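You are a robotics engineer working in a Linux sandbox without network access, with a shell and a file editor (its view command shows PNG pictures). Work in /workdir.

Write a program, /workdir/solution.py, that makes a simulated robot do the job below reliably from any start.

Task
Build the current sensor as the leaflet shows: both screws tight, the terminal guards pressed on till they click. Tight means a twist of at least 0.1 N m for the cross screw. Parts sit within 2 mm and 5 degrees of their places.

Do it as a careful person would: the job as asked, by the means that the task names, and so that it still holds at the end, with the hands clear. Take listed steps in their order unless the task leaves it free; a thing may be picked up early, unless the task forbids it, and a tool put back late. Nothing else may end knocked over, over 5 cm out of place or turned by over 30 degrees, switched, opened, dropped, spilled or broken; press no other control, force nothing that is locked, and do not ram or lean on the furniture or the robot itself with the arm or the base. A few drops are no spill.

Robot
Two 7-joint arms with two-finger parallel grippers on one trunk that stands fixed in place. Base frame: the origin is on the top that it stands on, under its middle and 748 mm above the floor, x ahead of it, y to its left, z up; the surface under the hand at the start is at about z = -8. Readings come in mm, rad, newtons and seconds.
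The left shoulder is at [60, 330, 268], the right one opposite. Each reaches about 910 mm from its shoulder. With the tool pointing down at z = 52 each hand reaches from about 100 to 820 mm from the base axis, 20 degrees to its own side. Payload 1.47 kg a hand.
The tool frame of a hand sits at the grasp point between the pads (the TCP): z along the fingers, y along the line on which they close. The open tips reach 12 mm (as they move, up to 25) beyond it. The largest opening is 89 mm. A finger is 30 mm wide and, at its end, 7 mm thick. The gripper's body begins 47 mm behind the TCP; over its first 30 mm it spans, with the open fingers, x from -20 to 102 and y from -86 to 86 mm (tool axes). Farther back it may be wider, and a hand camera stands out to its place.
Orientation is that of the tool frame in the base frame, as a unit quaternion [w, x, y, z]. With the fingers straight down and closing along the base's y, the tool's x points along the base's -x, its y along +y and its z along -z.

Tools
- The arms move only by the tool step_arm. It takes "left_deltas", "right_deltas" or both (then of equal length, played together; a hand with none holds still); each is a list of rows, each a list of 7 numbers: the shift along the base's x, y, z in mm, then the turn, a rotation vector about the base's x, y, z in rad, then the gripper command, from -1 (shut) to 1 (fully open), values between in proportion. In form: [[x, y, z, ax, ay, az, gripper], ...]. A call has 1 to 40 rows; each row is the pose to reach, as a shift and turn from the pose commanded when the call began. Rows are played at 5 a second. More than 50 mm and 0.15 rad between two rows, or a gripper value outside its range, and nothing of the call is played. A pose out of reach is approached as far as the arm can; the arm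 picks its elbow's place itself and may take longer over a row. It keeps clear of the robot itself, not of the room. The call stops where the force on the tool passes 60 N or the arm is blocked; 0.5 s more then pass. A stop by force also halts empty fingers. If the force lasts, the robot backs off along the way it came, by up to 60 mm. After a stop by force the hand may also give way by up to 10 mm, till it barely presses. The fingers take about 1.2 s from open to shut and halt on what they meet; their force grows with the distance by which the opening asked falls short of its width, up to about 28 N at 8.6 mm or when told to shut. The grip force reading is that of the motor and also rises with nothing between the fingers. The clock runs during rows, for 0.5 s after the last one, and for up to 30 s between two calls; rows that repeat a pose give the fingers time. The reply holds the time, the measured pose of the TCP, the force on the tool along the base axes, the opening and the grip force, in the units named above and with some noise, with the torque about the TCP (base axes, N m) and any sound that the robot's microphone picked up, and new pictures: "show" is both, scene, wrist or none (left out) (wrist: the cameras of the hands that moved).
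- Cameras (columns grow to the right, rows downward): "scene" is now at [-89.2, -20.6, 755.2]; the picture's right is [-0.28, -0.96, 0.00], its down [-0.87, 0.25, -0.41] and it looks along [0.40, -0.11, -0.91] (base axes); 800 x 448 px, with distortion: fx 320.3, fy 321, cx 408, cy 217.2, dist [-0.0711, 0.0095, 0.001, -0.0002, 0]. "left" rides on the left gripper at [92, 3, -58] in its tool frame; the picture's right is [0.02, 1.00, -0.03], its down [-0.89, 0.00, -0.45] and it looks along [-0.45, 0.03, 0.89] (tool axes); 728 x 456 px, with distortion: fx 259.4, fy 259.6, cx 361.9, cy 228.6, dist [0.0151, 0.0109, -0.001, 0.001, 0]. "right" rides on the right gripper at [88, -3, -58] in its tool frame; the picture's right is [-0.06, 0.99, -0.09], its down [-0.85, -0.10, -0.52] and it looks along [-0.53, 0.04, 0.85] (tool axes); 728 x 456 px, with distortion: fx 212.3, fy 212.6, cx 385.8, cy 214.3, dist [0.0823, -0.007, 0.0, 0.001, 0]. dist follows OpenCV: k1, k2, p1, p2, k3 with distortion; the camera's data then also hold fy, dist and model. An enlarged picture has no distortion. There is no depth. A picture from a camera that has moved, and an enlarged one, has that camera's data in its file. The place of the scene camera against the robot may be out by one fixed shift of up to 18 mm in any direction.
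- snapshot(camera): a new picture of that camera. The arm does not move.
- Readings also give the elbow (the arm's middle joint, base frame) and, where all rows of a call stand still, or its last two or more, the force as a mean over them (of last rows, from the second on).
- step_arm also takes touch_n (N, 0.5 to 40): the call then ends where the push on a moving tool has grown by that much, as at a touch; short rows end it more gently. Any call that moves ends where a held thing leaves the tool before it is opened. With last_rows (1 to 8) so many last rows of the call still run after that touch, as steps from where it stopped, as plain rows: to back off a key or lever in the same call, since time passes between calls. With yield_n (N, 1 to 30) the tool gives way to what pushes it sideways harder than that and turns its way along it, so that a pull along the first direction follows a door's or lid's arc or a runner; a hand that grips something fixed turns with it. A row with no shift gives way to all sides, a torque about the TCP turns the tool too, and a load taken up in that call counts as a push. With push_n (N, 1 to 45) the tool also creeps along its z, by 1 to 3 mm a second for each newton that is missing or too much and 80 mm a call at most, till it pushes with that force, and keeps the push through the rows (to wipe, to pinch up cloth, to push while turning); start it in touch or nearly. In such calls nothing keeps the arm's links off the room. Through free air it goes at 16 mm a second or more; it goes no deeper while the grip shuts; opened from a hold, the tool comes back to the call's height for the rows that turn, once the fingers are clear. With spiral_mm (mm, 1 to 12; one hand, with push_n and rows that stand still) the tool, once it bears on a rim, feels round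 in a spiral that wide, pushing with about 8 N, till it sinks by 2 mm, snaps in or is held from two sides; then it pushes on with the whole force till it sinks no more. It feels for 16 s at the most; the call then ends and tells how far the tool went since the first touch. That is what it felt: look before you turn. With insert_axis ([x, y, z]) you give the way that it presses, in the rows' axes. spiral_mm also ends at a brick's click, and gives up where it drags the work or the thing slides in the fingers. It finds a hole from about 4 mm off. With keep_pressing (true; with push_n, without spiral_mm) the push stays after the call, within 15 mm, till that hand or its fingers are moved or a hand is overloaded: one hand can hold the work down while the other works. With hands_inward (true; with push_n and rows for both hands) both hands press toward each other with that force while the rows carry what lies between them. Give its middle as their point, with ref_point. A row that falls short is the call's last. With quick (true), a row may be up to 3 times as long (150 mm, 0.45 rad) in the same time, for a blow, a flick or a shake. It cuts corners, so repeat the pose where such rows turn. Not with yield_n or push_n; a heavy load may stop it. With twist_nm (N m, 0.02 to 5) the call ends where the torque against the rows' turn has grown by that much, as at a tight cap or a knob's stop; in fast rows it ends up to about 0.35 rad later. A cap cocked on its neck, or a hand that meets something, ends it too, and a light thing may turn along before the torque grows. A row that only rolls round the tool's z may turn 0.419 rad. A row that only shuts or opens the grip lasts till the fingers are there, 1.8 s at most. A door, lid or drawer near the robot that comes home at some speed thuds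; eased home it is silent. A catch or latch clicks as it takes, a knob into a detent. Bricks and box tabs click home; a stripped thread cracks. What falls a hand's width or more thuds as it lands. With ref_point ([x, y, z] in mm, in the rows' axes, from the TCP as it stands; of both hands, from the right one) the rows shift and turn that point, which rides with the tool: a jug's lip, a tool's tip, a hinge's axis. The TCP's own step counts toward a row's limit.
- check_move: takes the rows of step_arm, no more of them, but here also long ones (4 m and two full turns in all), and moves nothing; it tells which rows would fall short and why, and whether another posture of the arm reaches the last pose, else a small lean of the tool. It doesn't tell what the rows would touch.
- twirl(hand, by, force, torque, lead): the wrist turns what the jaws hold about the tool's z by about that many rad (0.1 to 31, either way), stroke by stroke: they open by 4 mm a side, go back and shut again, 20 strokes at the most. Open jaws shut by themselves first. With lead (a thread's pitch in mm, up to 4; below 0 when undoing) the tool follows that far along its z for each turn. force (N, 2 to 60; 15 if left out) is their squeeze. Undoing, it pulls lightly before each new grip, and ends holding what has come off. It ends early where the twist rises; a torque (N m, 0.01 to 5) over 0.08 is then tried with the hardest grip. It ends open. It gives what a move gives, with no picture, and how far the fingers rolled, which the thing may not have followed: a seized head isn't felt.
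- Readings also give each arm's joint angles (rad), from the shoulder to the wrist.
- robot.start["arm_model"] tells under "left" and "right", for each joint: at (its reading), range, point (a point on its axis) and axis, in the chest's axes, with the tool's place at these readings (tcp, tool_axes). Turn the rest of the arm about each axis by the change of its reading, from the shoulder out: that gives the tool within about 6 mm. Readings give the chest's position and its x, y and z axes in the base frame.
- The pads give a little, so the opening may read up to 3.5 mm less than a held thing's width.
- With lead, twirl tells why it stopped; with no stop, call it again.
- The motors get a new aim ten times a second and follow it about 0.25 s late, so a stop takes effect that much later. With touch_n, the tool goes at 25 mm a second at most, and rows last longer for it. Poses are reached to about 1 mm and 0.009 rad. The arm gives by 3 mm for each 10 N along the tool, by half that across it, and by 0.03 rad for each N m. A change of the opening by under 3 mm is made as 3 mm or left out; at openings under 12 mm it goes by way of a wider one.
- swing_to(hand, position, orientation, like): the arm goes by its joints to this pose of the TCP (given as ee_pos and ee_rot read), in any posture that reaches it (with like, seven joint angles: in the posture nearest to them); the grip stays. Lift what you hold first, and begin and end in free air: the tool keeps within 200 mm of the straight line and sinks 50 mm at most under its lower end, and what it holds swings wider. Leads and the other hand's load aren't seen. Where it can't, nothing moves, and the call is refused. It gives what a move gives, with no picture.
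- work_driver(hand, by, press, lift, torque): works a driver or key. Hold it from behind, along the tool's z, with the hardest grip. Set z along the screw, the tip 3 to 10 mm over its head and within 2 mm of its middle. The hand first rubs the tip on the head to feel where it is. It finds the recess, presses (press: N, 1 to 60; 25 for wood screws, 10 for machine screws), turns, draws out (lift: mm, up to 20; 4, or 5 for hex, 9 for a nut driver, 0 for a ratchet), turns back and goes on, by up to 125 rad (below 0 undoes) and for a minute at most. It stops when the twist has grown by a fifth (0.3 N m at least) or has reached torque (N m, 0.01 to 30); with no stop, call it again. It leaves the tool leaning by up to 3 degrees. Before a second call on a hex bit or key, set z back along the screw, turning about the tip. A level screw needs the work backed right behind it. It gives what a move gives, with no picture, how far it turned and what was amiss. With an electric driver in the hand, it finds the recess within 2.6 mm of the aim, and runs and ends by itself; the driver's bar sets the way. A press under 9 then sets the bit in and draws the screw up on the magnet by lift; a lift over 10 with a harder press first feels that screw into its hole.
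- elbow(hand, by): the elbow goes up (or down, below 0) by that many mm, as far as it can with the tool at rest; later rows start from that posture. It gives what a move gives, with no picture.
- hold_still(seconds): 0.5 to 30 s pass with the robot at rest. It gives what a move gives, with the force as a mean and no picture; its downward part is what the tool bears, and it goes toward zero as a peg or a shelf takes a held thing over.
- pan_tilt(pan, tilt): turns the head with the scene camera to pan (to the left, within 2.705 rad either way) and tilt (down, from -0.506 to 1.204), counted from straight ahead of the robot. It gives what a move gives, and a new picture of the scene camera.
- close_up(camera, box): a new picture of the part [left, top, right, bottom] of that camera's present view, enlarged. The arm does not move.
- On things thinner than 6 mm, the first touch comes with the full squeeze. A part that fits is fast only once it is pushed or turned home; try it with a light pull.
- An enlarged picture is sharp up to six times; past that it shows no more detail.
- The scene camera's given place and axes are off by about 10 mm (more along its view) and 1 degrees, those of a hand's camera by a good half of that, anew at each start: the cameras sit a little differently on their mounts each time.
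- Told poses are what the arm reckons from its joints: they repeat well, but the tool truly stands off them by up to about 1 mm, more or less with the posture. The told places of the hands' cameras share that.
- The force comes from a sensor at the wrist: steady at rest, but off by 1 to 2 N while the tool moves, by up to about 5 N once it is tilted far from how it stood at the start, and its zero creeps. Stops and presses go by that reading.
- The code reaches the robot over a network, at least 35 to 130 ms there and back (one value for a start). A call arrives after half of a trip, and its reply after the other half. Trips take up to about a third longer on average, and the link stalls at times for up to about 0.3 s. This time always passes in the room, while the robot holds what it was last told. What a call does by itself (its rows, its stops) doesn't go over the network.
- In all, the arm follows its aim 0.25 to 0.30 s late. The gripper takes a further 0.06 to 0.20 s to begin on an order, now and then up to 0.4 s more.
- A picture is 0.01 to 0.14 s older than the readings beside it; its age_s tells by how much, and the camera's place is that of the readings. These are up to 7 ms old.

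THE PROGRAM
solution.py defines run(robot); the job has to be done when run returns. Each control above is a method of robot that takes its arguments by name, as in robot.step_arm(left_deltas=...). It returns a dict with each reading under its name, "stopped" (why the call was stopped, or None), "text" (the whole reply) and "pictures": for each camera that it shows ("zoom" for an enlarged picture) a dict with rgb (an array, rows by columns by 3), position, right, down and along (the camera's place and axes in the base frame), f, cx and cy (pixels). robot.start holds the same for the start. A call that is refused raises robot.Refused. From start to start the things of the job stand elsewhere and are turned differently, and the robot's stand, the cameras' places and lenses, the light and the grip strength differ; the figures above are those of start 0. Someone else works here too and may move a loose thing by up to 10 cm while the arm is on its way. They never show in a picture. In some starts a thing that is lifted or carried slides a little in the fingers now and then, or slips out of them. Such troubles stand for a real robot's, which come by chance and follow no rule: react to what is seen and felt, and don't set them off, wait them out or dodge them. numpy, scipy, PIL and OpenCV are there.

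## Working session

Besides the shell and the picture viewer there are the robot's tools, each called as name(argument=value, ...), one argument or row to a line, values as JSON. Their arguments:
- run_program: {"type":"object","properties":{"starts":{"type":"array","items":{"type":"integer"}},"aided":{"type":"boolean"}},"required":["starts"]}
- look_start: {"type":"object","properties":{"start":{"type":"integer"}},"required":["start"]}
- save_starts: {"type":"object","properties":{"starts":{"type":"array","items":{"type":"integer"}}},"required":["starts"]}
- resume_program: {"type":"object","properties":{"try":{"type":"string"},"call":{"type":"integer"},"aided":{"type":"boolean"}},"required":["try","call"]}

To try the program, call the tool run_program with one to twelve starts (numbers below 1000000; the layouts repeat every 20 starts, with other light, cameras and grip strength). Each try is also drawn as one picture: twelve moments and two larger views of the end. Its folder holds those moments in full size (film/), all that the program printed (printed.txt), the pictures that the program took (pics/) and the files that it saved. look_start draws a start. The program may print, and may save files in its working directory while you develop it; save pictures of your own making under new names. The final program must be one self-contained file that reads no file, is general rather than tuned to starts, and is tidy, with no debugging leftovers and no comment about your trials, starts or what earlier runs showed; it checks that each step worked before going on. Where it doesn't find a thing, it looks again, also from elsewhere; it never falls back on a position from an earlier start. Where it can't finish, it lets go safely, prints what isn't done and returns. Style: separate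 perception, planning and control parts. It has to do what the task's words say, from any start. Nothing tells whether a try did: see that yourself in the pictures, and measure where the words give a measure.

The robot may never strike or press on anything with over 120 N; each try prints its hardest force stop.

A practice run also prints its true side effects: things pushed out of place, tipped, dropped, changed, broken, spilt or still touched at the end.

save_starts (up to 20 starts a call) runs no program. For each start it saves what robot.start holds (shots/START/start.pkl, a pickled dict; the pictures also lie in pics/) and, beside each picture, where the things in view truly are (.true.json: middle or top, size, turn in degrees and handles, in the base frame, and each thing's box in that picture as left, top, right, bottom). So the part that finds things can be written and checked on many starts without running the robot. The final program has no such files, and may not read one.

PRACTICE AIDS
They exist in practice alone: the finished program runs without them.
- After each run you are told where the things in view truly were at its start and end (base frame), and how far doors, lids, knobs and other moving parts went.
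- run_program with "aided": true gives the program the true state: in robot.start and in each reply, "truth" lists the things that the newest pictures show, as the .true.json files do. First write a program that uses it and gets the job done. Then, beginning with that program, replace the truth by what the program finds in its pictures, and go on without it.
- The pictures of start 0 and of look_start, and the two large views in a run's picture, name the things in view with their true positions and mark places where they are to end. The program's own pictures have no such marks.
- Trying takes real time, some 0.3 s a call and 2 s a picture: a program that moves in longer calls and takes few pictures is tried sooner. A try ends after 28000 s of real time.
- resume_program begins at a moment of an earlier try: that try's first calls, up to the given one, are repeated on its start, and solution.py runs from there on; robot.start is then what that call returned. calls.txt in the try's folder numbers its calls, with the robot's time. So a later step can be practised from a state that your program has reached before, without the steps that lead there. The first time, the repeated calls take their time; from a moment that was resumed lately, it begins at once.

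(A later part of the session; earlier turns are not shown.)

```bash
cd /workdir && cat src/42_ways.py src/44_grasps.py
```

```text
def surface_points(box, spacing):
    axes = [np.linspace(a, b, int(np.ceil((b - a) / spacing)) + 1) for a, b in box]
    grid = np.array(box_corners(*axes))
    low, high = np.transpose(box)
    return grid[((grid == low) | (grid == high)).any(1)]


@functools.lru_cache(None)
def hand_points(gap, spacing=34.0):
    return np.vstack([surface_points(box, spacing) for box in hand_boxes(gap)])


def carried(poses, points):
    """The points, given in the tool frame, for each of the tool poses."""
    poses = np.reshape(poses, (-1, 4, 4))
    return points @ poses[:, :3, :3].transpose(0, 2, 1) + poses[:, None, :3, 3]


def blend(start, end, step=40.0, spin=0.14, extra_turn=0.0):
    """Poses in even steps from start (left out) to end; extra_turn is added to the turn about the vertical."""
    w, *_, z = Rotation.from_matrix(end[:3, :3] @ start[:3, :3].T).as_quat(scalar_first=True)
    twist = wrap(2 * np.arctan2(z, w))
    lean = rotvec(rot(-twist * EZ) @ end[:3, :3] @ start[:3, :3].T)
    twist += extra_turn
    shift = end[:3, 3] - start[:3, 3]
    count = int(max(norm(shift) / step, np.hypot(twist, norm(lean)) / spin)) + 1
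    return [pose(start[:3, 3] + f * shift, rot(f * twist * EZ) @ rot(f * lean) @ start[:3, :3])
            for f in np.arange(1, count + 1) / count]


class Planner:
    """Finds postures and free ways for one arm."""

    EASY = np.array([0.7, -0.2, -0.3, 2.2, -0.1, 1.0, 0.0])
    WEIGHTS = np.array([0.25, 0.3, 0.25, 0.1, 0.2, 0.1, 0.06])
    SEEDS = np.array([(q1, -0.3, q3, 2.4, q5, q6, q7) for q1, q3 in ((-0.6, 0), (0.6, 0), (1.8, 0), (1.5, -1), (0, 1))
                      for q5, q6 in ((0, 1), (1.6, 1.2), (-1.6, 1.2), (0, -0.7), (2.9, -0.7), (-2.9, -0.7))
                      for q7 in (-1.6, 1.6)])
    RADII = np.array([70, 68, 62, 66, 66, 54, 48, 46, 46, 46, 58, 46, 44, 42])
    MARGIN = 12.0
    PARKED = np.array([1.3, -0.9, -1.1, 2.3, -0.7, 1.5, 0.6])

    def __init__(self, chain, world):
        self.chain, self.world = chain, world
        self.side = int(np.sign(chain.shoulder[1]))
        self.hand = hand_points(FULL_GAP)
        self.skip = ()
        self.other = np.zeros((0, 4))
        self.home = tool_down((310, 410 * self.side, 320), 0.0)
        self.home_posture = chain.solve(self.home, self.PARKED)[0][0]
        self.setbacks = []

    def links(self, q):
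        """Tool poses and the centres of balls that cover the links."""
        T, points, axes = self.chain.forward(q)
        shoulder, top, elbow, wrist, flange = (points[:, i] for i in (1, 2, 3, 4, 6))
        forearm = axes[:, 4] * np.sign(((wrist - elbow) * axes[:, 4]).sum(1, keepdims=True))
        balls = [shoulder + f * (top - shoulder) for f in (0, 0.3, 0.6, 0.85)] + [elbow]
        balls += [wrist - d * forearm for d in (280, 225, 170, 115, 60, 0)]
        return T, np.stack(balls + [flange - d * T[:, :3, 2] for d in (105, 60, 15)], 1)

    def body(self, q):
        """The whole arm in one posture as balls (centre, radius), for the other arm to keep clear of."""
        T, balls = self.links(q)
        hand = np.array([(0, 0, -110, 62), (0, 45, -45, 48), (0, -45, -45, 48), (0, 0, 0, 50), (80, 0, -80, 42)])
        return np.vstack([np.column_stack([balls[0], self.RADII]),
                          np.column_stack([apply(T[0], hand[:, :3]), hand[:, 3]])])

    def from_other(self, points):
        gaps = cdist(points.reshape(-1, 3), self.other[:, :3]) - self.other[:, 3]
        return gaps.min(1, initial=1e3).reshape(points.shape[:-1])

    def arm_room(self, q):
        """For each posture, the least distance of the links from the room, the other arm and the own hand."""
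        T, balls = self.links(q)
        outer = np.min([self.world.room_distance(balls), balls[..., 2] - self.world.table - 35,
                        self.from_other(balls), column_distance(balls, [-self.side])], 0) - self.RADII
        wrist = column_distance(balls[:, 7:], [self.side]) - self.RADII[7:] + 6
        hand = carried(T, self.hand[::3])
        own = np.linalg.norm(hand[:, :, None] - balls[:, None, :9], axis=3) - self.RADII[:9]
        return np.min([outer.min(1), wrist.min(1), own.min((1, 2))], 0)

    def hand_room(self, poses):
        """For each tool pose, the least distance of the hand and its load from anything else."""
        points = carried(poses, self.hand)
        return np.minimum(self.world.distance(points, self.skip), self.from_other(points)).min(1)

    def strain(self, q):
        """How awkward postures are."""
        spare = np.minimum(q - self.chain.low, self.chain.high - q)
        return ((q - self.EASY) ** 2 * self.WEIGHTS + 3 * np.maximum(1 - spare / 0.4, 0) ** 2).sum(-1)

    def postures(self, poses):
        """Postures for the first pose from which the tool gets through the others, and their strains; best first."""
        q, there = self.chain.solve(poses[-1], self.SEEDS)
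        q, strain = q[there], np.zeros(there.sum())
        for T in poses[::-1]:
            if len(q):
                q, there = self.chain.solve(T, q, 8)
                there &= self.arm_room(q) > 4
                q, strain = q[there], np.maximum(strain, self.strain(q))[there]
        order = np.argsort(strain)
        return q[order], strain[order]

    def effort(self, tool, distance):
        """How awkward it is to come down to this pose; poses at which the arm had trouble count for more."""
        gaps = [difference(tool, T) for T in self.setbacks]
        troubles = sum(1 + 2 * (norm(spin) < 0.3) for shift, spin in gaps if norm(shift) < 25)
        if troubles >= 9 or self.from_other(carried(shifted(tool, distance * EZ), self.hand)).min() < 0:
            return np.inf
        return min(self.postures([shifted(tool, distance * EZ), tool])[1], default=np.inf) + 1.5 * troubles

    def follow(self, q, poses):
        """The postures in which the arm passes the poses, or None if it can't."""
        path = [q]
        for T in poses:
            solved, there = self.chain.solve(T, path[-1], 6, 0.03)
            if not there[0] or np.abs(solved[0] - path[-1]).max() > 0.6:
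                return None
            path.append(solved[0])
        room = self.arm_room(path)
        return np.array(path[1:]) if room.min() > min(2, room[0] - 2) else None

    def routes(self, start, end):
        """Free ways of the tool, each up, across and down, the low and direct ones first."""
        ends = np.array([start, end])
        need = np.minimum(self.hand_room(ends) - 1, self.MARGIN)
        heights = carried(ends, self.hand)[..., 2].min(1) - self.world.table
        twist = wrap(heading(end @ inverse(start)))
        levels = (0, 25, 45, 60, 80, 110, 160, 230)[2 * (norm(end[:2, 3] - start[:2, 3]) > 90):]
        for extra_turn in (0, -2 * np.pi * np.sign(twist)):
            for detour in (None, (300, 150 * self.side)):
                for level in levels:
                    up, over = (shifted(T, EZ * max(level - h, 0)) for T, h in zip(ends, heights))
                    across = blend(up, over, 20 if detour else 40, 0.07 if detour else 0.14, extra_turn)
                    if detour:
                        bow = np.append(detour - (up[:2, 3] + over[:2, 3]) / 2, 0)
                        across = [shifted(T, bow * np.sin(np.pi * k / len(across))) for k, T in enumerate(across, 1)]
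                    way = [start, *blend(start, up), *across, *blend(over, end)]
                    fine = np.array([T for a, b in zip(way, way[1:]) for T in blend(a, b, 14, 0.1)])
                    away = np.linalg.norm(fine[:, None, :3, 3] - ends[:, :3, 3], axis=2)
                    if (self.hand_room(fine) > np.minimum((need + 0.1 * np.maximum(away - 30, 0)).min(1),
                                                          self.MARGIN)).all():
                        yield [T for a, b in zip(way, way[1:]) for T in blend(a, b, 45, 0.145)]
                        break

    def swing_is_free(self, a, b, need):
        """Whether the straight way between two postures is free and keeps close to the tool's straight line."""
        q = np.linspace(a, b, int(np.abs(b - a).max() / 0.08) + 3)
        T = self.chain.forward(q)[0]
        places = T[:, :3, 3]
        stray = cdist(places, np.linspace(places[0], places[-1], 20)).min(1).max()
        if stray > 160 or places[:, 2].min() < min(places[[0, -1], 2]) - 35:
            return False
        room = self.arm_room(q)
        return room.min() > min(8, room[0] - 1, room[-1] - 1) and self.hand_room(T).min() > need

    def swings(self, start, goal, random):
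        """Postures that lead from start to goal by straight ways of the joints, or None."""
        need = min(2 * self.MARGIN, *self.hand_room(self.chain.forward([start, goal])[0]) - 3)
        trees = [[start]], [[goal]]
        if self.swing_is_free(start, goal, need):
            return [goal]
        for k in range(250):
            middle = start + random.uniform(0, 1, 7) * (goal - start)
            middle += random.uniform(0, 0.6) * (self.EASY - middle) + random.normal(0, 0.25 + k / 400, 7)
            middle = np.clip(middle, self.chain.low + 0.15, self.chain.high - 0.15)
            if self.arm_room(middle)[0] < 20 or self.hand_room(self.chain.forward(middle)[0])[0] < 50:
                continue
            links = []
            for tree in trees:
                nearest = sorted(tree, key=lambda path: len(path) + norm(path[-1] - middle))[:3]
                link = next((path for path in nearest if self.swing_is_free(path[-1], middle, need)), None)
                if link:
                    links.append(link)
                    tree.append(link + [middle])
            if len(links) == 2:
                return links[0][1:] + [middle] + links[1][::-1]
        return None
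# ----------------------------------------------------------------------------------------------
# Planning: where the parts go and how they are held
# ----------------------------------------------------------------------------------------------

class Stage:
    """One step of the leaflet: the seats in the base, and how far over its seat a part first meets a guide."""

    def __init__(self, kind, places, entry, yaw=0.0, touch=5.0):
        self.kind, self.places, self.entry, self.yaw, self.touch = kind, np.array(places, float), entry, yaw, touch

    def seat(self, number, scale):
        return pose(self.places[number] * scale, rot(self.yaw * EZ))


PHASES = (0, -PITCH, PITCH)
BAR_TOP, HOOD_TOP = PEDESTAL_Z + BAR_THICKNESS, TOWER_Z + HOOD_PAD
STAGES = (Stage(CORE, [(x, 0, FLOOR_Z) for x in PHASES], 4.5),
          Stage(BAR, [(x, 0, PEDESTAL_Z) for x in PHASES], 16.0, QUARTER),
          Stage(BLOCK, [(x, 0, BAR_TOP) for x in PHASES], 12.5),
          Stage(BOARD, [(0, 0, LEDGE_Z)], 6.0),
          Stage(HOOD, [(0, 0, HOOD_TOP - HOOD_HEIGHT)], 19.0),
          Stage(SCREW, [(k * SCREW_X, 0, TOWER_Z + SHANK) for k in SIGNS], HOOD_PAD, touch=3.0),
          Stage(GUARD, [(0, k * STUD_Y, STUD_Z - 2) for k in SIGNS], 2.0))


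class Hold:
    """A way to hold a thing: the fingertips' pose in its frame, its width there, and how it can be laid down."""

    def __init__(self, tips, width, cost=0.0, rest=None):
        self.tool = tips @ pose((0, 0, -tip_reach(width)))
        self.width, self.cost, self.rest = width, cost, rest


def fitting_holds(thing, scale):
    """The holds in which a part can be put into the base."""
    width, both_ways = np.ptp(thing.shape.bounds[:, 1]), (0, np.pi)
    if thing.kind is CORE:
        return [Hold(tool_down((0, 0, z), yaw), width, cost) for z, cost in ((11, 0), (15.5, 1)) for yaw in both_ways]
    if thing.kind is BAR:
        return [Hold(tool_down((-x * scale * np.cos(yaw), 0, z), yaw), width, 0.1 * abs(x - 34) + z)
                for x in (27, 34, 42, 50) for z in (-1, 0.4) for yaw in both_ways]
    if thing.kind is BLOCK:
        return [Hold(tool_down((0, 0, z), yaw), width, cost) for z, cost in ((3, 0), (7, 1)) for yaw in both_ways]
    if thing.kind is BOARD:
        return [Hold(tool_down((0, CONNECTOR_Y * scale, 6), yaw), 2 * CONNECTOR_RADIUS * scale, 1 - np.sin(yaw))
                for yaw in np.arange(8) * np.pi / 4]
    if thing.kind is HOOD:
        return [Hold(tool_down((x, 0, 11), yaw), width, 0.04 * abs(x)) for x in (0, -20, 20) for yaw in both_ways]
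    if thing.kind is SCREW:
        return [Hold(tool_down((0, 0, 1.5 * scale), 0, SCREW_LEAN) @ pose((11.3, 0, 5.4 * scale - 0.4)), width)]
    return [Hold(tool_down((x, 0, GUARD_HEIGHT * scale - 4), yaw), width, 0.05 * abs(x))
            for x in (0, -15, 15) for yaw in both_ways]


def finger_ends(width, spare):
    """Points round the ends of the fingers, from the middle between the tips."""
    arc = [(k * (12 + 4 * np.sin(a)), 4 * np.cos(a) - 4) for k in SIGNS for a in np.linspace(0, QUARTER, 4)]
    return np.array([(x, k * (width / 2 + spare + 7), z) for x, z in arc for k in SIGNS])


def rough_holds(thing, table):
    """Holds by any two faces, to lay a thing down elsewhere and, if it has tumbled, more nearly upright."""
    size, middle, up = np.ptp(thing.shape.bounds, axis=0), thing.shape.bounds.mean(0), thing.pose[2, :3]
    corners, wanted, holds = np.vstack(thing.shape.corners), thing.kind.rest[2, :3], []
    if thing.kind is SCREW:
        middle = HEAD_HEIGHT / 2 * EZ
    for across in (EY, -EY) if thing.kind is SCREW else AXES:
        width, down = abs(size @ across), unit(across * (across @ up) - up)
        if abs(across @ up) > 0.72 or width > 60:
            continue
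        tops = [v for v in (wanted, *AXES) if abs(v @ across) < 0.1 and v @ down < 0.4]
        top = max(tops, key=lambda v, down=down: v @ wanted - 0.1 * v @ down)
        rest = pose(rotation=np.array([np.cross(across, top), across, top]))
        along = np.cross(across, down)
        length = np.abs(along) @ size
        for slide, pitch in itertools.product(np.linspace(-1, 1, 7 if length > 50 else 3), (0, -0.5, 0.5, 1.05)):
            tips = pose(middle + along * slide * (length / 2 + 2), np.column_stack([along, across, down]) @ rot(pitch * EY))
            ends = apply(tips, finger_ends(width, 5))
            floors = (up, table - thing.pose[2, 3]), (top, (corners @ top).min())
            depth = min(((ends @ v).min() - floor - 0.6) / max(-tips[:3, 2] @ v, 0.1) for v, floor in floors)
            if depth > -4 and -0.6 < np.arctan2(tips[:3, 0] @ top, -tips[:3, 2] @ top) < 1.15:
                cost = 1.5 * abs(slide) + abs(pitch) + 4 * (1 - top @ wanted)
                holds.append(Hold(tips @ pose((0, 0, min(depth, 7))), width, cost, rest))
    return holds


def nose_holds(scale):
    """Holds across the front of the screwdriver's handle, with the camera toward the tip."""
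    return [Hold(turn(roll * EZ) @ turn(-QUARTER * EY) @ tool_down((14 * scale, 0, 15 * abs(roll) - 10), np.pi),
                 26 * scale, 5 * abs(roll)) for roll in (0, -0.3, 0.3)]


def rear_hold(scale, side):
    """The hold of the screwdriver from behind."""
    return Hold(tool_down((0, 0, 55 * scale), -side * QUARTER), 28.4 * scale)


def meeting_pose(side):
    """The screwdriver's pose when it changes hands; its handle leans toward this side."""
    return pose((340, 0, 200), rot(EZ * side * (QUARTER + 0.3)) @ rot(0.5 * EY))


@functools.lru_cache(None)
def finger_points(width, opening):
    """Points on the fingers and their links, both at the opening and shut on the width."""
    return np.vstack([surface_points(box, 3.5 if k < 4 else 10) for gap in (width, opening)
                      for k, box in enumerate(hand_boxes(gap)[:6])])


def finger_room(world, tool, width, opening, skip):
    """The least distance of the fingers from the things round them; the tips may just touch what lies below."""
    points = apply(tool, finger_points(round(width), round(opening))) + 1.3 * EZ
    points = points[points[:, 2] < world.table + 75]
    return min([t.shape.distance(apply(inverse(t.pose), points)).min(initial=99)
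                for t in world.near(tool[:3, 3], 70, skip)], default=99)


def backed(tool, distance):
    return tool @ pose((0, 0, -distance))


def standoff(world, tool, opening, thing):
    """How far back along its fingers the hand can go from this pose without meeting the room."""
    distances, hand = np.arange(0, 131, 10), hand_points(round(opening), 17.0)
    points = carried([backed(tool, d) for d in distances], hand)
    free = np.min([mast_distance(points), column_distance(points), world.backdrop_distance(points)], (0, 2)) > 6
    if not free[0] or world.distance(points[0, hand[:, 2] < -25], [thing]).min() < 2:
        return 0
    return distances[np.append(free, False).argmin() - 1]


class Plan:
    """Which arm takes which thing in which hold, and the seat to which it brings it."""

    def __init__(self, arm, thing, hold, opening, cost, seat=None):
        self.arm, self.thing, self.hold, self.opening, self.cost, self.seat = arm, thing, hold, opening, cost, seat

    @property
    def tool(self):
        return self.thing.pose @ self.hold.tool


def cheapest(plans):
    return min((plan for plan in plans if plan and plan.cost < np.inf), key=lambda plan: plan.cost, default=None)


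def burdens(world, thing):
    """The loose things that lie on this one."""
    def lies_on(other):
        points = apply(inverse(thing.pose) @ other.pose, other.shape.points)
        over = points[box_distance(points[:, :2], *thing.shape.bounds[:, :2]) < -2]
        return len(over) > 8 and over[:, 2].mean() > thing.shape.corners[0][:, 2].max() + 1

    return [t for t in world.near(thing.centre, thing.radius, [thing]) if t.kind in (BAR, GUARD, BOARD, HOOD)
            and t.seat is None and t.pose[2, 3] > world.table + 0.8 and lies_on(t)]


def free_holds(world, thing, holds):
    """Those of the holds for which the hand has room, each with a cost and an opening; best first."""
    found = []
    for hold in holds:
        tool = thing.pose @ hold.tool
        if apply(tool, finger_ends(hold.width, 2) + tip_reach(hold.width) * EZ)[:, 2].min() < world.table - 0.9:
            continue
        room, spare = max((min(finger_room(world, tool, hold.width, hold.width + 2 * spare, [thing]), spare), spare)
                          for spare in (2.5, 5) if hold.width + 2 * spare > 12)
        distance = standoff(world, tool, hold.width + 2 * spare, thing) if room > 0.8 else 0
        if distance >= 50:
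            found.append((hold.cost + 5 / room + 0.01 * (130 - distance), hold, hold.width + 2 * spare))
    return sorted(found, key=first)


def plan_fitting(planners, world, thing, seat):
    """The best plan to take a part and put it on its seat, or None."""
    plans = []
    turns = [turn(k * np.pi / 6 * EZ) for k in range(12)] if thing.kind is SCREW else thing.kind.symmetries[:2]
    for cost, hold, opening in free_holds(world, thing, fitting_holds(thing, world.scale)):
        if plans and cost > min(plan.cost for plan in plans):
            break
        tools = [(seat @ same, world.base.pose @ seat @ same @ hold.tool) for same in turns]
        tools = [(T, tool) for T, tool in tools if finger_room(world, tool, hold.width, hold.width + 3, [thing]) > -1.2]
        for arm, planner in planners.items():
            taking = cost + planner.effort(thing.pose @ hold.tool, 80)
            plans += [Plan(arm, thing, hold, opening, taking + planner.effort(tool, 50), T)
                      for T, tool in tools if taking < np.inf]
    return cheapest(plans)


def plan_taking(planners, world, thing):
    """The best plan to just pick a thing up, or None."""
    plans = []
    holds = nose_holds(world.scale) if thing.kind is DRIVER else rough_holds(thing, world.table)
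    for cost, hold, opening in free_holds(world, thing, holds):
        if plans and cost > min(plan.cost for plan in plans):
            break
        plans += [Plan(arm, thing, hold, opening, cost + planner.effort(thing.pose @ hold.tool, 50))
                  for arm, planner in planners.items()]
    return cheapest(plans)


def plan_laying_down(planner, world, thing, hold):
    """A pose on a free patch of the table in which the arm can lay the thing down."""
    spots = np.array(box_corners(np.arange(180, 541, 20), np.arange(-420, 421, 20), [world.table + 5]), float)
    others = [box_distance(apply(inverse(t.pose), spots), *t.shape.bounds) for t in world.things if t is not thing]
    tall = np.min([mast_distance(spots), column_distance(spots), world.backdrop_distance(spots)], 0)
    room = np.min([tall - 50, *others], 0) - thing.radius
    costs = np.linalg.norm(spots - thing.centre, axis=1) / 300 + np.abs(spots[:, 0] - 340) / 150 + np.maximum(35 - room, 0) / 4
    rest = thing.kind.rest if hold.rest is None else hold.rest
    for spot in spots[np.argsort(costs)[:40:4]]:
        poses = [resting_pose(thing.kind, thing.shape, (0, rotvec(rest)), spot - 5 * EZ, k * np.pi / 4) for k in range(8)]
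        effort, T = min(((planner.effort(T @ hold.tool, 60), T) for T in poses
                         if standoff(world, T @ hold.tool, hold.width + 10, thing) >= 50), key=first, default=(np.inf, None))
        if effort < np.inf:
            return T
    return None


def easiest(planners, tools):
    """Of the arms and the tool poses, the pair that is least awkward."""
    return min(itertools.product(planners, tools), key=lambda pair: planners[pair[0]].effort(pair[1], 40))
```

```bash
cd /workdir && cat src/50_control.py src/60_setup.py
```

```text
# ----------------------------------------------------------------------------------------------
# Control: arms and cameras
# ----------------------------------------------------------------------------------------------

class Trouble(Exception):
    """A step did not work."""


class Unreachable(Trouble):
    """The arm found no way to a pose."""


class Lost(Trouble):
    """A thing is not where it was thought to be."""

    def __init__(self, thing, how):
        super().__init__(f"the {thing.kind.name} {how}")
        self.thing = thing


class Rig:
    """The robot with its newest readings."""

    def __init__(self, robot, world):
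        self.robot, self.reading = robot, robot.start
        self.random = np.random.default_rng(0)
        self.heard = ""
        self.arms = [Arm(self, side, world) for side in ("left", "right")]
        self.scene = Camera(self, "scene", robot.start["pictures"]["scene"])

    def call(self, control, **arguments):
        try:
            reply = getattr(self.robot, control)(**arguments)
        except self.robot.Refused as refusal:
            raise Unreachable(f"{control} was refused: {refusal}") from refusal
        if "left_ee_pos" in reply:
            self.reading = reply
        self.heard += str(reply.get("heard", ""))
        return reply

    @property
    def planners(self):
        return {arm: arm.lone_planner for arm in self.arms}

    def turn_head(self, pan, tilt_down):
        self.scene.told = told_pose(self.call("pan_tilt", pan=pan, tilt=tilt_down)["pictures"]["scene"])


def told_pose(data):
    axes = Rotation.from_matrix(np.column_stack([data["right"], data["down"], data["along"]]))
    return pose(data["position"], axes.as_matrix())


class Camera:
    """A camera, fixed or on an arm, and the error of its told pose."""

    def __init__(self, rig, name, data, arm=None):
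        self.rig, self.name, self.arm = rig, name, arm
        self.lens = Picture(data, np.eye(4), name)
        self.told = inverse(self.carrier) @ told_pose(data)
        self.error = np.eye(4)

    @property
    def carrier(self):
        return self.arm.pose if self.arm else np.eye(4)

    @property
    def mount(self):
        return self.told @ self.error

    def picture(self, data):
        picture = Picture(data, told_pose(data) @ self.error, self.name)
        picture.screens = [(hand_shape(round(self.arm.gap)), self.arm.pose)] if self.arm else []
        picture.balls = np.vstack([arm.body[:9 if arm is self.arm else None] for arm in self.rig.arms])
        return picture

    def whole(self):
        return self.picture(self.rig.call("snapshot", camera=self.name)["pictures"][self.name])

    def part(self, middle, zoom):
        """An enlarged picture round a pixel of the whole view."""
        half = self.lens.size / 2 / np.clip(zoom, 1, 6)
        middle = np.clip(middle, half, self.lens.size - half)
        box = np.round([*(middle - half), *(middle + half)]).astype(int).tolist()
        return self.picture(self.rig.call("close_up", camera=self.name, box=box)["pictures"]["zoom"])

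    def close_up(self, points, margin=0.0):
        """An enlarged picture of these points and of so many mm round them."""
        local = apply(inverse(self.carrier @ self.mount), np.atleast_2d(points))
        pixels = self.lens.pixels(local[:, None] + margin * np.array([EX, -EX, EY, -EY])).reshape(-1, 2)
        pixels = np.clip(pixels, 0, self.lens.size)
        low, high = pixels.min(0), pixels.max(0)
        return self.part((low + high) / 2, (self.lens.size / (high - low + 1)).min())

    def mosaic(self, points, zoom):
        """One large picture of the area that these points cover, pieced together from enlarged ones."""
        pixels = self.lens.pixels(apply(inverse(self.carrier @ self.mount), points))
        pixels = pixels[self.lens.contains(pixels)]
        tile, low, high = self.lens.size / zoom, pixels.min(0), pixels.max(0)
        counts = np.ceil((high - low + 1) / (0.85 * tile))
        cell = (high - low + 1) / counts
        tiles = [self.part(low + (index + 0.5) * cell, zoom) for index in np.unique((pixels - low) // cell, axis=0)]
        return pieced(tiles, self.whole())


class Arm:
    """One arm with its gripper, its camera and what it holds."""

    def __init__(self, rig, side, world):
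        self.rig, self.side, self.world = rig, side, world
        self.camera = Camera(rig, side, rig.reading["pictures"][side], self)
        self._planner = Planner(Chain(rig.reading, side), world)
        self.opening = FULL_GAP
        self.load = self.load_pose = self.hold = None

    def read(self, name):
        return np.array(self.rig.reading[f"{self.side}_{name}"], float)

    @property
    def pose(self):
        return pose(self.read("ee_pos"), Rotation.from_quat(self.read("ee_rot"), scalar_first=True).as_matrix())

    @property
    def joints(self):
        return self.read("joint angles")

    @property
    def gap(self):
        return float(self.read("finger_gap"))

    @property
    def other(self):
        return next(arm for arm in self.rig.arms if arm is not self)

    @property
    def body(self):
        """The arm and its load as balls."""
        balls = self._planner.body(self.joints)
        if self.load:
            centres = apply(self.pose @ self.load_pose, np.linspace(*self.load.shape.bounds, 6))
            balls = np.vstack([balls, np.column_stack([centres, np.full(6, 30)])])
        return balls

    @property
    def planner(self):
        """The arm's planner, brought up to date with the opening, the load and the other arm."""
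        planner = self._planner
        planner.hand, planner.skip = hand_points(round(self.gap)), (self.load,)
        if self.load:
            box = np.transpose(self.load.shape.bounds)
            planner.hand = np.vstack([planner.hand, apply(self.load_pose, surface_points(box, 15))])
        planner.other = self.other.body
        return planner

    @property
    def lone_planner(self):
        """The arm's planner for when the other arm is parked."""
        planner, other = self.planner, self.other._planner
        planner.other = other.body(other.home_posture) + (0, 0, 0, 15)
        return planner

    def rows(self, poses, start):
        """The rows for these poses, in the whole steps in which the arm moves."""
        rows, spin = [], np.zeros(3)
        for T in poses:
            shift, short = difference(start, T)
            shift, short = shift.round(), short * (np.abs(short) > 0.0055)
            spin = min((short + k * 2 * np.pi * unit(short) for k in (0, -1, 1)), key=lambda v, last=spin: norm(v - last))
            rows.append([*shift.tolist(), *spin.tolist(), float(np.clip(2 * self.opening / FULL_GAP - 1, -1, 1))])
        return {f"{self.side}_deltas": rows}

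    def play(self, poses, **options):
        """Moves through the poses, one row each; tells why it stopped early, or None."""
        start = self.pose
        for k in range(0, len(poses), 40):
            chunk = poses[k:k + 40]
            stopped = self.rig.call("step_arm", **self.rows(chunk, start), **options)["stopped"]
            self.check_load(stopped)
            if stopped:
                return stopped
            start = chunk[-1]
        return None

    def check_load(self, stopped):
        if self.load and (self.gap < 1.5 or "left the tool" in (stopped or "")):
            thing, self.load = self.load, None
            thing.pose = self.pose @ self.load_pose
            raise Lost(thing, "has slipped out of the fingers")

    def move(self, target, step=30.0, **options):
        return self.play(blend(self.pose, target, step), **options)

    def shift(self, shift, step=30.0, **options):
        return self.move(shifted(self.pose, shift), step, **options)

    def rest(self, rows=2):
        self.play([self.pose] * rows)

    def grip(self, opening):
        if opening != self.opening:
            self.opening = opening
            self.rest()

    def release(self, spare):
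        """Lets go of the load, with the fingers that much wider."""
        thing, self.load = self.load, None
        thing.pose = self.pose @ self.load_pose
        self.grip(max(self.hold.width + spare, 13))

    def reaches(self, poses):
        """Whether the robot itself finds all these poses in reach."""
        thinned = poses[::-1][::len(poses) // 40 + 1][::-1]
        return "fall short" not in self.rig.call("check_move", **self.rows(thinned, self.pose))["text"]

    def travel(self, target, onward=()):
        """Goes through free air to the target, in a posture that also reaches the onward poses."""
        planner = self.planner
        ahead = [T for a, b in zip([target, *onward], onward) for T in blend(a, b, 40, 0.25)]
        postures, strains = planner.postures([target, *ahead])
        for way in planner.routes(self.pose, target):
            path = planner.follow(self.joints, way + ahead)
            if path is None or planner.strain(path[len(way) - 1:]).max() > min(strains, default=np.inf) + 1.5:
                continue
            if self.reaches(way + ahead):
                return self.pass_through(way)
        for posture in postures[np.argsort(strains + 0.2 * np.abs(postures - self.joints).sum(1))][:3]:
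            try:
                self.swing_above(target, posture)
            except Unreachable:
                continue
            way = blend(self.pose, target)
            if self.reaches(way + ahead):
                return self.pass_through(way)
        planner.setbacks.append([target, *onward][-1])
        raise Unreachable(f"the {self.side} arm finds no way to {target[:3, 3].round()}")

    def pass_through(self, way):
        stopped = self.play(way)
        shift, spin = difference(self.pose, way[-1])
        if stopped or norm(shift) > 6 or norm(spin) > 0.05:
            raise Unreachable(f"the {self.side} arm did not get through: {stopped}")

    def airy(self, T, posture):
        """The way up from a pose to where the hand has room to swing, and the posture there."""
        planner, way = self.planner, [T]
        while planner.hand_room(way[-1])[0] < 70 and len(way) < 8:
            path = planner.follow(posture, [shifted(way[-1], 25 * EZ)])
            if path is None or np.diff(planner.hand_room([way[-1], shifted(way[-1], 25 * EZ)]))[0] < -1:
                break
            way, posture = way + [shifted(way[-1], 25 * EZ)], path[0]
        return way, posture

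    def swing_above(self, target, posture):
        """Changes the posture by the joints and ends above the target."""
        way, _ = self.airy(self.pose, self.joints)
        if len(way) > 1:
            self.pass_through(way[1:])
        stations = self.planner.swings(self.joints, self.airy(target, posture)[1], self.rig.random)
        if stations is None:
            raise Unreachable(f"the {self.side} arm has no room to change its posture")
        for q in stations:
            self.swing(q)

    def swing(self, posture):
        """Goes to a posture by the joints; where that is refused, leads the tool along the same way."""
        count = int(np.abs(posture - self.joints).max() / 0.1) + 2
        way = self._planner.chain.forward(np.linspace(self.joints, posture, count))[0]
        quaternion = Rotation.from_matrix(way[-1, :3, :3]).as_quat(scalar_first=True)
        try:
            stopped = self.rig.call("swing_to", hand=self.side, position=way[-1, :3, 3].tolist(),
                                    orientation=quaternion.tolist(), like=posture.tolist())["stopped"]
        except Unreachable:
            way = [T for a, b in zip([self.pose, *way[1:]], way[1:]) for T in blend(a, b)]
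            if not self.reaches(way):
                raise
            stopped = self.play(way)
            log('swing by rows', posture, self.joints)  # DEV
        self.check_load(stopped)
        if stopped:
            raise Trouble(f"the {self.side} arm was stopped: {stopped}")

    def park(self):
        """Takes the arm up and aside, out of the other's way and out of the scene camera's view."""
        home = self._planner.home
        if norm(self.pose[:3, 3] - home[:3, 3]) > 10:
            try:
                self.swing_above(home, self._planner.home_posture)
            except Unreachable:
                self.travel(home)

    def view(self, point, yaw, slant, distance):
        """The tool pose from which the camera looks at the point: from the side yaw, slant off the vertical."""
        mount = self.camera.mount
        T = tool_down((0, 0, 0), yaw, np.arctan2(-mount[0, 2], mount[2, 2]) - slant)
        return shifted(T, point + distance * rot(EZ * yaw) @ rot(EY * slant) @ EZ - T[:3, :3] @ mount[:3, 3])
# ----------------------------------------------------------------------------------------------
# The job: getting to know the place
# ----------------------------------------------------------------------------------------------

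def varied_views(arm, point, count):
    """Easy tool poses from which the camera sees the point, turned as differently as can be."""
    planner, views = arm.planner, []
    for slant, yaw in itertools.product((0.25, -0.2, 0.7), np.arange(8) * np.pi / 4):
        T = arm.view(point, yaw, slant, 215)
        postures, strains = planner.postures([T])
        if len(postures) and planner.hand_room(T)[0] > 35 and planner.arm_room(postures[0])[0] > 25:
            views.append((T, postures[0], strains[0] + abs(slant - 0.25)))
    chosen = [min(views, key=lambda view: view[2])]
    while len(chosen) < count:
        chosen.append(max(views, key=lambda view: min(norm(view[0][:3, 2] - T[:3, 2]) + 0.3 * norm(view[0][:3, 0] - T[:3, 0])
                                                      for T, _, _ in chosen) - 0.45 * view[2]))
    order = min(itertools.permutations(chosen[1:]),
                key=lambda rest: np.abs(np.diff([q for _, q, _ in (chosen[0], *rest)], axis=0)).max(1).sum())
    return [T for T, _, _ in (chosen[0], *order)]


def calibrate_hand(arm, world):
    """Looks at the fixture from several sides to learn how the hand's camera sits."""
    for count in (5, 8):
        arm.camera.error, pictures = np.eye(4), []
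        arm.park()
        tool, aim = arm.pose, world.fixture.pose[:3, 3]
        fingers = [arm.camera.close_up(apply(tool, (0, k * 47, 0)), 26) for k in SIGNS]
        for T in varied_views(arm, aim, count):
            try:
                arm.travel(shifted(T, world.fixture.pose[:3, 3] - aim))
            except Unreachable:
                continue
            arm.rest(1)
            pictures.append(arm.camera.close_up(apply(world.fixture.pose, world.fixture.shape.box), 22 if pictures else 50))
            seeming = apparent_fixture(pictures[0], world) if len(pictures) == 1 else None
            if seeming is not None:
                world.fixture.pose = pose((*seeming[:2, 3], aim[2]), seeming[:3, :3])
        keep(pictures, 'cal')  # DEV
        error = calibrate(pictures, fingers, tool, world)
        if error is not None:
            arm.camera.error = error
            return
    raise Trouble(f"the {arm.side} camera does not make out the base")


def calibrate_scene(camera, world):
    """Corrects the scene camera by the fixture, whose place the hands' cameras have measured."""
    picture = camera.close_up(apply(world.fixture.pose, world.fixture.shape.box), 45)
    keep([picture], 'fix')  # DEV
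    T = apparent_fixture(picture, world)
    if T is not None:
        T = fit_pose([picture], world.fixture.shape, T, (10, 10, 15, 0.02, 0.02, 0.02), 3, [(world.base.shape, T)]).pose
        camera.error = camera.error @ inverse(picture.camera) @ world.fixture.pose @ inverse(T) @ picture.camera
```

```bash
cd /workdir && cat src/64_handle.py src/65_fit.py
```

```text
# ----------------------------------------------------------------------------------------------
# The job: finding, taking and laying down
# ----------------------------------------------------------------------------------------------

def survey(rig, world):
    """Finds the loose things with the scene camera; those that it can't see stay as they were."""
    for arm in sorted(rig.arms, key=lambda a: -a.pose[2, 3]):
        arm.park()
    grid = np.array(box_corners(np.arange(-60, 700, 20), np.arange(-640, 641, 20), [0]))
    view = PlanView(rig.scene.mosaic(grid, 4.5), (-80, -660), (700, 660), world.table + 7, 2.0)
    keep([view.picture], 'survey')  # DEV
    world.backdrop = find_backdrop(view, world)
    found = recognise(view, world, [kind for kind in KINDS if len(world.fitted(kind)) < kind.count])
    world.things = [t for t in world.things if t.kind is None or t.seat is not None or not in_sight(view.picture, t.centre)]
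    world.take_note(found)
    world.surveyed = True
    log('survey', *[f'\n   {t.kind.name} {t.trust:.2f} {t.centre.round()} {np.degrees(tilt(t.pose)):.0f}' for t in world.things[2:] if t.seat is None])  # DEV


def search(rig, world, kind):
    """Looks for a thing with the hands' cameras, from one place after the other."""
    for (x, y), arm in itertools.product(((150, 480), (120, 120), (450, 450), (420, 130)), rig.arms):
        middle = np.array([x, y * arm.planner.side, world.table])
        try:
            arm.other.park()
            arm.grip(FULL_GAP)
            arm.travel(arm.view(middle, 0.0, 0.4 if x < 300 else 0.0, 360))
        except Unreachable:
            continue
        arm.rest(1)
        grid = middle + box_corners(*[np.arange(-180, 181, 20)] * 2, [0])
        view = PlanView(arm.camera.mosaic(grid, 4.0), middle[:2] - 200, middle[:2] + 200, world.table + 7, 2.0)
        keep([view.picture], 'search')  # DEV
        view.blank(*[t for t in world.things if t.trust > SURE])
        found = recognise(view, world, [kind])
        log('search', middle, [(t.centre.round(), round(t.trust, 2)) for t in found])  # DEV
        world.take_note([t for t in found if t.trust > 0.45])
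        if world.loose(kind):
            return


def locate(rig, world, kind):
    """The loose things of a kind; if none is known, they are looked for."""
    if not world.surveyed:
        survey(rig, world)
    if not world.loose(kind):
        search(rig, world, kind)
    if not world.loose(kind):
        world.surveyed, world.empty_spots = False, []
        raise Trouble(f"no {kind.name} is to be seen")
    return world.loose(kind)


def look_closely(arm, thing, world):
    """Measures a resting thing and its neighbours with the hand's camera."""
    arm.rest(1)
    near = arm.camera.close_up(apply(thing.pose, thing.shape.box), 18)
    keep([near], 'look')  # DEV
    neighbours = world.near(thing.centre, thing.radius + 45, [thing, world.fixture, world.base, *world.fitted()])
    wide = arm.camera.close_up(apply(thing.pose, thing.shape.box), 55) if neighbours else None
    for other in neighbours:
        if share_in_view(wide, other) > 0.4:
            fit = find_again(wide, other, world, 7)
            log('neighbour', other.kind.name, fit.support, difference(other.pose, fit.pose)[0])  # DEV
            other.pose = fit.pose if fit.support > 0.45 else other.pose
    if world.on_fixture(thing.centre):
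        fit = find_askew(near, thing, world)
    else:
        spot = pose(apply(thing.pose, pattern_middle(thing.kind, thing.shape)), rot(heading(thing.pose) * EZ))
        seen = examine([near], thing.kind, world, spot, [t for t in world.things if t is not thing], 13)
        fit = settle_on_table([near], seen, world, thing)
    log('look', thing.kind.name, round(fit.support, 2), fit.pose[:3, 3], difference(thing.pose, fit.pose)[0], round(np.degrees(tilt(fit.pose))))  # DEV
    KEPT[-1].update(fit=fit.pose, kind=thing.kind.name)  # DEV
    if fit.support < 0.45:
        world.empty_spots.append((thing.kind, thing.centre))
        raise Lost(thing, "is not where it seemed to be")
    thing.pose, thing.trust = fit.pose, fit.support
    return near


def creep(arm, target, heights, direction=EZ, touch=5.0):
    """Nears the target in stages, making up for the arm's lag at each; tells whether it met something."""
    return any(arm.move(shifted(target, height * direction), touch_n=touch) for height in heights)


def take(plan, world, planning):
    """Picks a thing up; gives the plan as it stands after a close look, or None if there is none then."""
    arm, thing = plan.arm, plan.thing
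    arm.other.park()
    arm.grip(plan.opening)
    arm.travel(backed(plan.tool, min(standoff(world, plan.tool, plan.opening, thing), 50 + thing.radius)), [plan.tool])
    pictures = [look_closely(arm, thing, world)]
    plan = None if burdens(world, thing) else planning({arm: arm.planner}, world, thing)
    if plan is None:
        return None
    arm.grip(plan.opening)
    arm.travel(backed(plan.tool, 35), [plan.tool])
    arm.rest(1)
    pictures.append(arm.camera.close_up(apply(thing.pose, thing.shape.box), 6))
    check = fit_pose(pictures[1:], *thing.screen, (1, 1, 1, 0.01, 0.01, 0.02), 1.5, screens_round(world, thing))
    keep(pictures[1:], 'near', fit=check.pose, kind=thing.kind.name)  # DEV
    log('check', round(check.support, 2), difference(thing.pose, check.pose)[0])  # DEV
    if check.support < 0.4:
        raise Lost(thing, "has been moved")
    thing.pose = settle_on_table(pictures, thing, world, thing).pose
    grasp(plan)
    arm.move(backed(arm.pose, 30), 10)
    return plan


def grasp(plan):
    """Brings the open fingers round the thing and shuts them."""
    arm, thing = plan.arm, plan.thing
    creep(arm, plan.tool, (16, 6, 2, 0), -plan.tool[:3, 2])
    log('at grasp', difference(arm.pose, plan.tool)[0])  # DEV
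    if norm(difference(arm.pose, plan.tool)[0]) < 2.5:
        arm.grip(0)
    if not -3.5 < arm.gap - plan.hold.width < 2.5:
        arm.planner.setbacks.append(plan.tool)
        arm.grip(plan.opening)
        arm.move(backed(arm.pose, 40))
        raise Lost(thing, "did not come between the fingers")
    arm.load, arm.hold, arm.load_pose = thing, plan.hold, squeezed(inverse(arm.pose) @ thing.pose, plan.hold)


def squeezed(T, hold):
    """The pose in the tool frame that a thing takes when the pads have centred it and turned it square."""
    grip = T @ hold.tool
    square = rot(np.cross(grip[:3, 1], EY)) @ grip[:3, :3]
    return pose(grip[:3, 3] * (1, 0, 1), square) @ inverse(hold.tool)


def measure_load(arm):
    """Finds how the load sits between the fingers now; gives the share of its edges that the picture confirms."""
    arm.rest(1)
    thing = arm.load
    thing.pose = arm.pose @ arm.load_pose
    picture = arm.camera.close_up(apply(thing.pose, thing.shape.box), 8)
    fit = find_in_hand(picture, thing, arm.pose)
    keep([picture], 'held', tool=arm.pose, prior=thing.pose, fit=fit.pose, kind=thing.kind.name)  # DEV
    log('held', round(fit.support, 2), difference(arm.load_pose, inverse(arm.pose) @ fit.pose)[0], (1e3 * difference(arm.load_pose, inverse(arm.pose) @ fit.pose)[1]).round(), 'at', (inverse(arm.pose) @ fit.pose)[:3, 3])  # DEV
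    thing.pose, arm.load_pose = fit.pose, inverse(arm.pose) @ fit.pose
    return fit.support


def lay_down(arm, world, place=None):
    """Lays the load on the table, at the given pose or on a free patch."""
    arm.other.park()
    arm.load.pose = arm.pose @ arm.load_pose
    place = plan_laying_down(arm.planner, world, arm.load, arm.hold) if place is None else place
    if place is None:
        raise Unreachable(f"there is no place for the {arm.load.kind.name}")
    tool = place @ arm.hold.tool
    arm.travel(shifted(tool, 30 * EZ), [tool])
    creep(arm, tool, (8, -4), touch=3.0)
    log('laid down', arm.load.kind.name, place[:3, 3], difference(arm.pose, tool)[0])  # DEV
    arm.release(10)
    arm.move(backed(arm.pose, 45), 15)


def make_way(rig, world, things):
    """Lays one of the things, or a part that lies on or next to it, on a free patch of the table."""
    movable = [t for stage in STAGES for t in world.loose(stage.kind)]
    on_top = [t for thing in things for t in burdens(world, thing)]
    nearby = [t for thing in things for t in sorted(world.near(thing.centre, thing.radius + 15, things),
                                                    key=lambda t, thing=thing: norm(t.centre - thing.centre) - t.radius)]
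    for thing in on_top + things + nearby:
        plan = plan_taking(rig.planners, world, thing) if thing in movable and not burdens(world, thing) else None
        log('make way', thing.kind and thing.kind.name, thing.centre, plan and plan.cost)  # DEV
        if plan:
            if take(plan, world, plan_taking):
                lay_down(plan.arm, world)
            return
    world.empty_spots.append((things[0].kind, things[0].centre))
    raise Lost(things[0], "lies where no hand gets at it")


def fetch(rig, world, kind, planning):
    """Takes a thing of this kind in hand; gives the plan that was followed."""
    for _ in range(8):
        things = locate(rig, world, kind)
        plans = [planning(rig.planners, world, thing) for thing in things if not burdens(world, thing)]
        log('plans', [p and (p.arm.side, round(p.cost, 1), p.thing.centre.round()) for p in plans])  # DEV
        plan = cheapest(p for p in plans if p and p.thing.trust > SURE) or cheapest(plans)
        if plan is None:
            make_way(rig, world, things)
        elif plan := take(plan, world, planning):
            return plan
    raise Trouble(f"no hand gets at a {kind.name}")
# ----------------------------------------------------------------------------------------------
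# The job: fitting the parts
# ----------------------------------------------------------------------------------------------

NUDGES = ((0, 0, 0), (0, 0, 0), (0.7, 0, 0), (-0.7, 0, 0), (0, 0.7, 0), (0, -0.7, 0))
THREAD_PITCH, RUN_DOWN = 0.85, 36.0


def measure_base(arm, world):
    picture = arm.camera.close_up(apply(world.base.pose, world.base.shape.box), 6)
    fit = find_base_again(picture, world)
    keep([picture], 'base', tool=arm.pose, prior=world.base.pose, fit=fit.pose)  # DEV
    log('base', round(fit.support, 2), difference(world.base.pose, fit.pose)[0], round(1e3 * difference(world.base.pose, fit.pose)[1][2]))  # DEV
    if fit.support > 0.35:
        world.move_base(pose(fit.pose[:3, 3], rot(heading(fit.pose) * EZ)))


def is_seated(thing, T, seat):
    """Whether a part at pose T is as good as on its seat."""
    gaps = apply(T, thing.shape.box) - apply(seat, thing.shape.box)
    return norm(gaps.mean(0)) < 2.0 and np.abs(gaps).max() < 3.5


def insert(arm, seat, stage, world):
    """Lowers the held part onto its seat; if it is stopped short, lifts it, looks again and tries anew."""
    thing, entry = arm.load, stage.entry * world.scale

    def target(nudge=(0, 0, 0)):
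        return world.base.pose @ shifted(seat, nudge) @ inverse(arm.load_pose)

    def look():
        if measure_load(arm) < 0.35 or norm(rotvec(arm.load_pose @ arm.hold.tool)) > 0.3:
            raise Trouble(f"the {thing.kind.name} has shifted in the fingers")
        measure_base(arm, world)

    top = max(apply(t.pose, t.shape.box)[:, 2].max() for t in [world.base, *world.fitted()])
    clear = top + 6 - apply(world.base.pose @ seat, thing.shape.box)[:, 2].min()
    arm.travel(shifted(target(), (clear + 10) * EZ), [target()])
    look()
    creep(arm, target(), (clear, entry + 6))
    for nudge in NUDGES:
        look()
        met = creep(arm, target(nudge), (entry + 3, entry + 1, entry - 2, -1.5), touch=stage.touch)
        log('crept', met, difference(arm.pose, target())[0])  # DEV
        if arm.pose[2, 3] - target()[2, 3] < 1.5:
            measure_load(arm)
            if abs(arm.pose[2, 3] - target()[2, 3]) < 3 and tilt(thing.pose) * thing.radius < 2.5:
                return
        arm.shift(max(target()[2, 3] + entry + 5 - arm.pose[2, 3], 4) * EZ, 10)
    raise Trouble(f"the {thing.kind.name} does not go in")


def put_in(plan, stage, world):
    """Puts the held part on its seat and lets go."""
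    arm, thing = plan.arm, plan.thing
    insert(arm, plan.seat, stage, world)
    arm.release(3.2 if thing.kind is GUARD else 5)
    thing.seat = plan.seat
    arm.shift(60 * EZ, 12)


def unseat(thing):
    thing.seat = None
    return Trouble(f"the {thing.kind.name} does not sit in its place")


def confirm(arm, thing, world):
    """Makes sure that a part has stayed on its seat."""
    arm.rest(1)
    measure_base(arm, world)
    picture = arm.camera.close_up(apply(thing.pose, thing.shape.box), 8)
    fit = fit_pose([picture], *thing.screen, (0.5, 0.5, 0.5, 0.02, 0.02, 0.02), 1.5, screens_round(world, thing))
    keep([picture], 'seated', prior=thing.pose, fit=fit.pose, kind=thing.kind.name)  # DEV
    log('seated', round(fit.support, 2), *difference(thing.pose, fit.pose))  # DEV
    if fit.support < 0.5 or not is_seated(thing, fit.pose, thing.pose):
        raise unseat(thing)


def come_over(rig, world, tools, opening):
    """Brings the handier arm over one of these tool poses, given in the base's frame; gives the arm and that pose."""
    arm, tool = easiest(rig.planners, [world.base.pose @ T for T in tools])
    within_base = inverse(world.base.pose) @ tool
    arm.other.park()
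    arm.grip(opening)
    arm.travel(shifted(tool, 40 * EZ), [tool])
    arm.rest(1)
    measure_base(arm, world)
    return arm, world.base.pose @ within_base


def run_down(rig, screw, world):
    """Turns a screw that stands in its hole down with the fingers."""
    tips = (*screw.seat[:2, 3], HOOD_TOP * world.scale + 1.5 + THREAD_PITCH * RUN_DOWN / (2 * np.pi))
    arm, tool = come_over(rig, world, [Hold(tool_down(tips, k * np.pi / 4), 20).tool for k in range(8)], 20)
    picture = arm.camera.close_up(screw.centre, 16)
    fit = find_standing_screw(picture, screw, world)
    keep([picture], 'seated', fit=fit.pose, kind='screw')  # DEV
    log('seated', round(fit.support, 2), *difference(screw.pose, fit.pose))  # DEV
    if fit.support < 0.45:
        raise unseat(screw)
    if creep(arm, tool, (10, 4, 0), touch=3.0):
        raise unseat(screw)
    left = RUN_DOWN
    for _ in range(4):
        reply = rig.call("twirl", hand=arm.side, by=min(left, 31), force=15, lead=THREAD_PITCH)
        left -= reply["fingers rolled"]
        if reply["stopped"] or left < 3.5:
            break
    arm.rest()
    arm.shift(40 * EZ, 12)
    screw.seat = pose((*screw.seat[:2, 3], HOOD_TOP * world.scale))
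    arm.rest(1)
    measure_base(arm, world)


def press_home(rig, guard, world):
    """Presses a guard that sits on its studs with the shut fingers, harder and harder, till it clicks."""
    y, top = guard.seat[1, 3], (BAR_TOP + GUARD_HEIGHT) * world.scale
    guard.seat = pose((0, y, BAR_TOP * world.scale), guard.seat[:3, :3])
    for x in (0, -30, 30):
        tools = [Hold(tool_down((x, y + 1.5 * np.sign(y), top), yaw), 0).tool for yaw in (0, np.pi)]
        arm, tool = come_over(rig, world, tools, 0)
        met = creep(arm, tool, (14, 6, -3), touch=3.0)
        height = arm.pose[2, 3] - tool[2, 3]
        log('guard height', met, height)  # DEV
        for force in (14, 24, 34, 45) if met and height < 5 else ():
            if not clicked(rig):
                arm.play([arm.pose] * 12, push_n=force)
        log('guard pressed', rig.heard, arm.pose[2, 3] - tool[2, 3], arm.read('ft_force'))  # DEV
        arm.shift(50 * EZ, 12)
        if clicked(rig):
            return
        if not met or height >= 5:
            break
    raise unseat(guard)


def clicked(rig):
    return "snap" in rig.heard or "click" in rig.heard


def fit_part(rig, world, stage, number):
    """Brings a part to the stage's seat of this number, unless one sits there."""
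    if len(world.fitted(stage.kind)) > number:
        return
    log('=====', stage.kind.name, 'call', SPY[0].n, 'real', round(time.time() - SPY[0].t0)); save_state(rig, world, SPY[0].n)  # DEV
    plan = fetch(rig, world, stage.kind, functools.partial(plan_fitting, seat=stage.seat(number, world.scale)))
    rig.heard = ""
    put_in(plan, stage, world)
    if stage.kind is SCREW:
        run_down(rig, plan.thing, world)
    elif stage.kind is GUARD:
        press_home(rig, plan.thing, world)
    else:
        confirm(plan.arm, plan.thing, world)


def centre_sensor(rig, world):
    """Slides the sensor by its hood back to where the base stood, if the work has moved it in the fixture."""
    width = np.ptp(world.shape(HOOD).bounds[:, 1])
    holds = [Hold(tool_down((0, 0, HOOD_TOP * world.scale - 7), yaw), width) for yaw in (0, np.pi)]
    for _ in range(3):
        arm, tool = come_over(rig, world, [hold.tool for hold in holds], width + 10)
        shift, spin = difference(world.base.pose, world.base_home)
        log('off centre', shift, spin)  # DEV
        if norm(shift[:2]) < 1.0 and norm(spin) < 0.02:
            return
        if not creep(arm, tool, (14, 4, 0)):
            arm.grip(0)
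            arm.move(shifted(world.base_home, -shift[2] * EZ) @ inverse(world.base.pose) @ tool, touch_n=20)
            arm.grip(width + 10)
        arm.shift(40 * EZ, 12)
```

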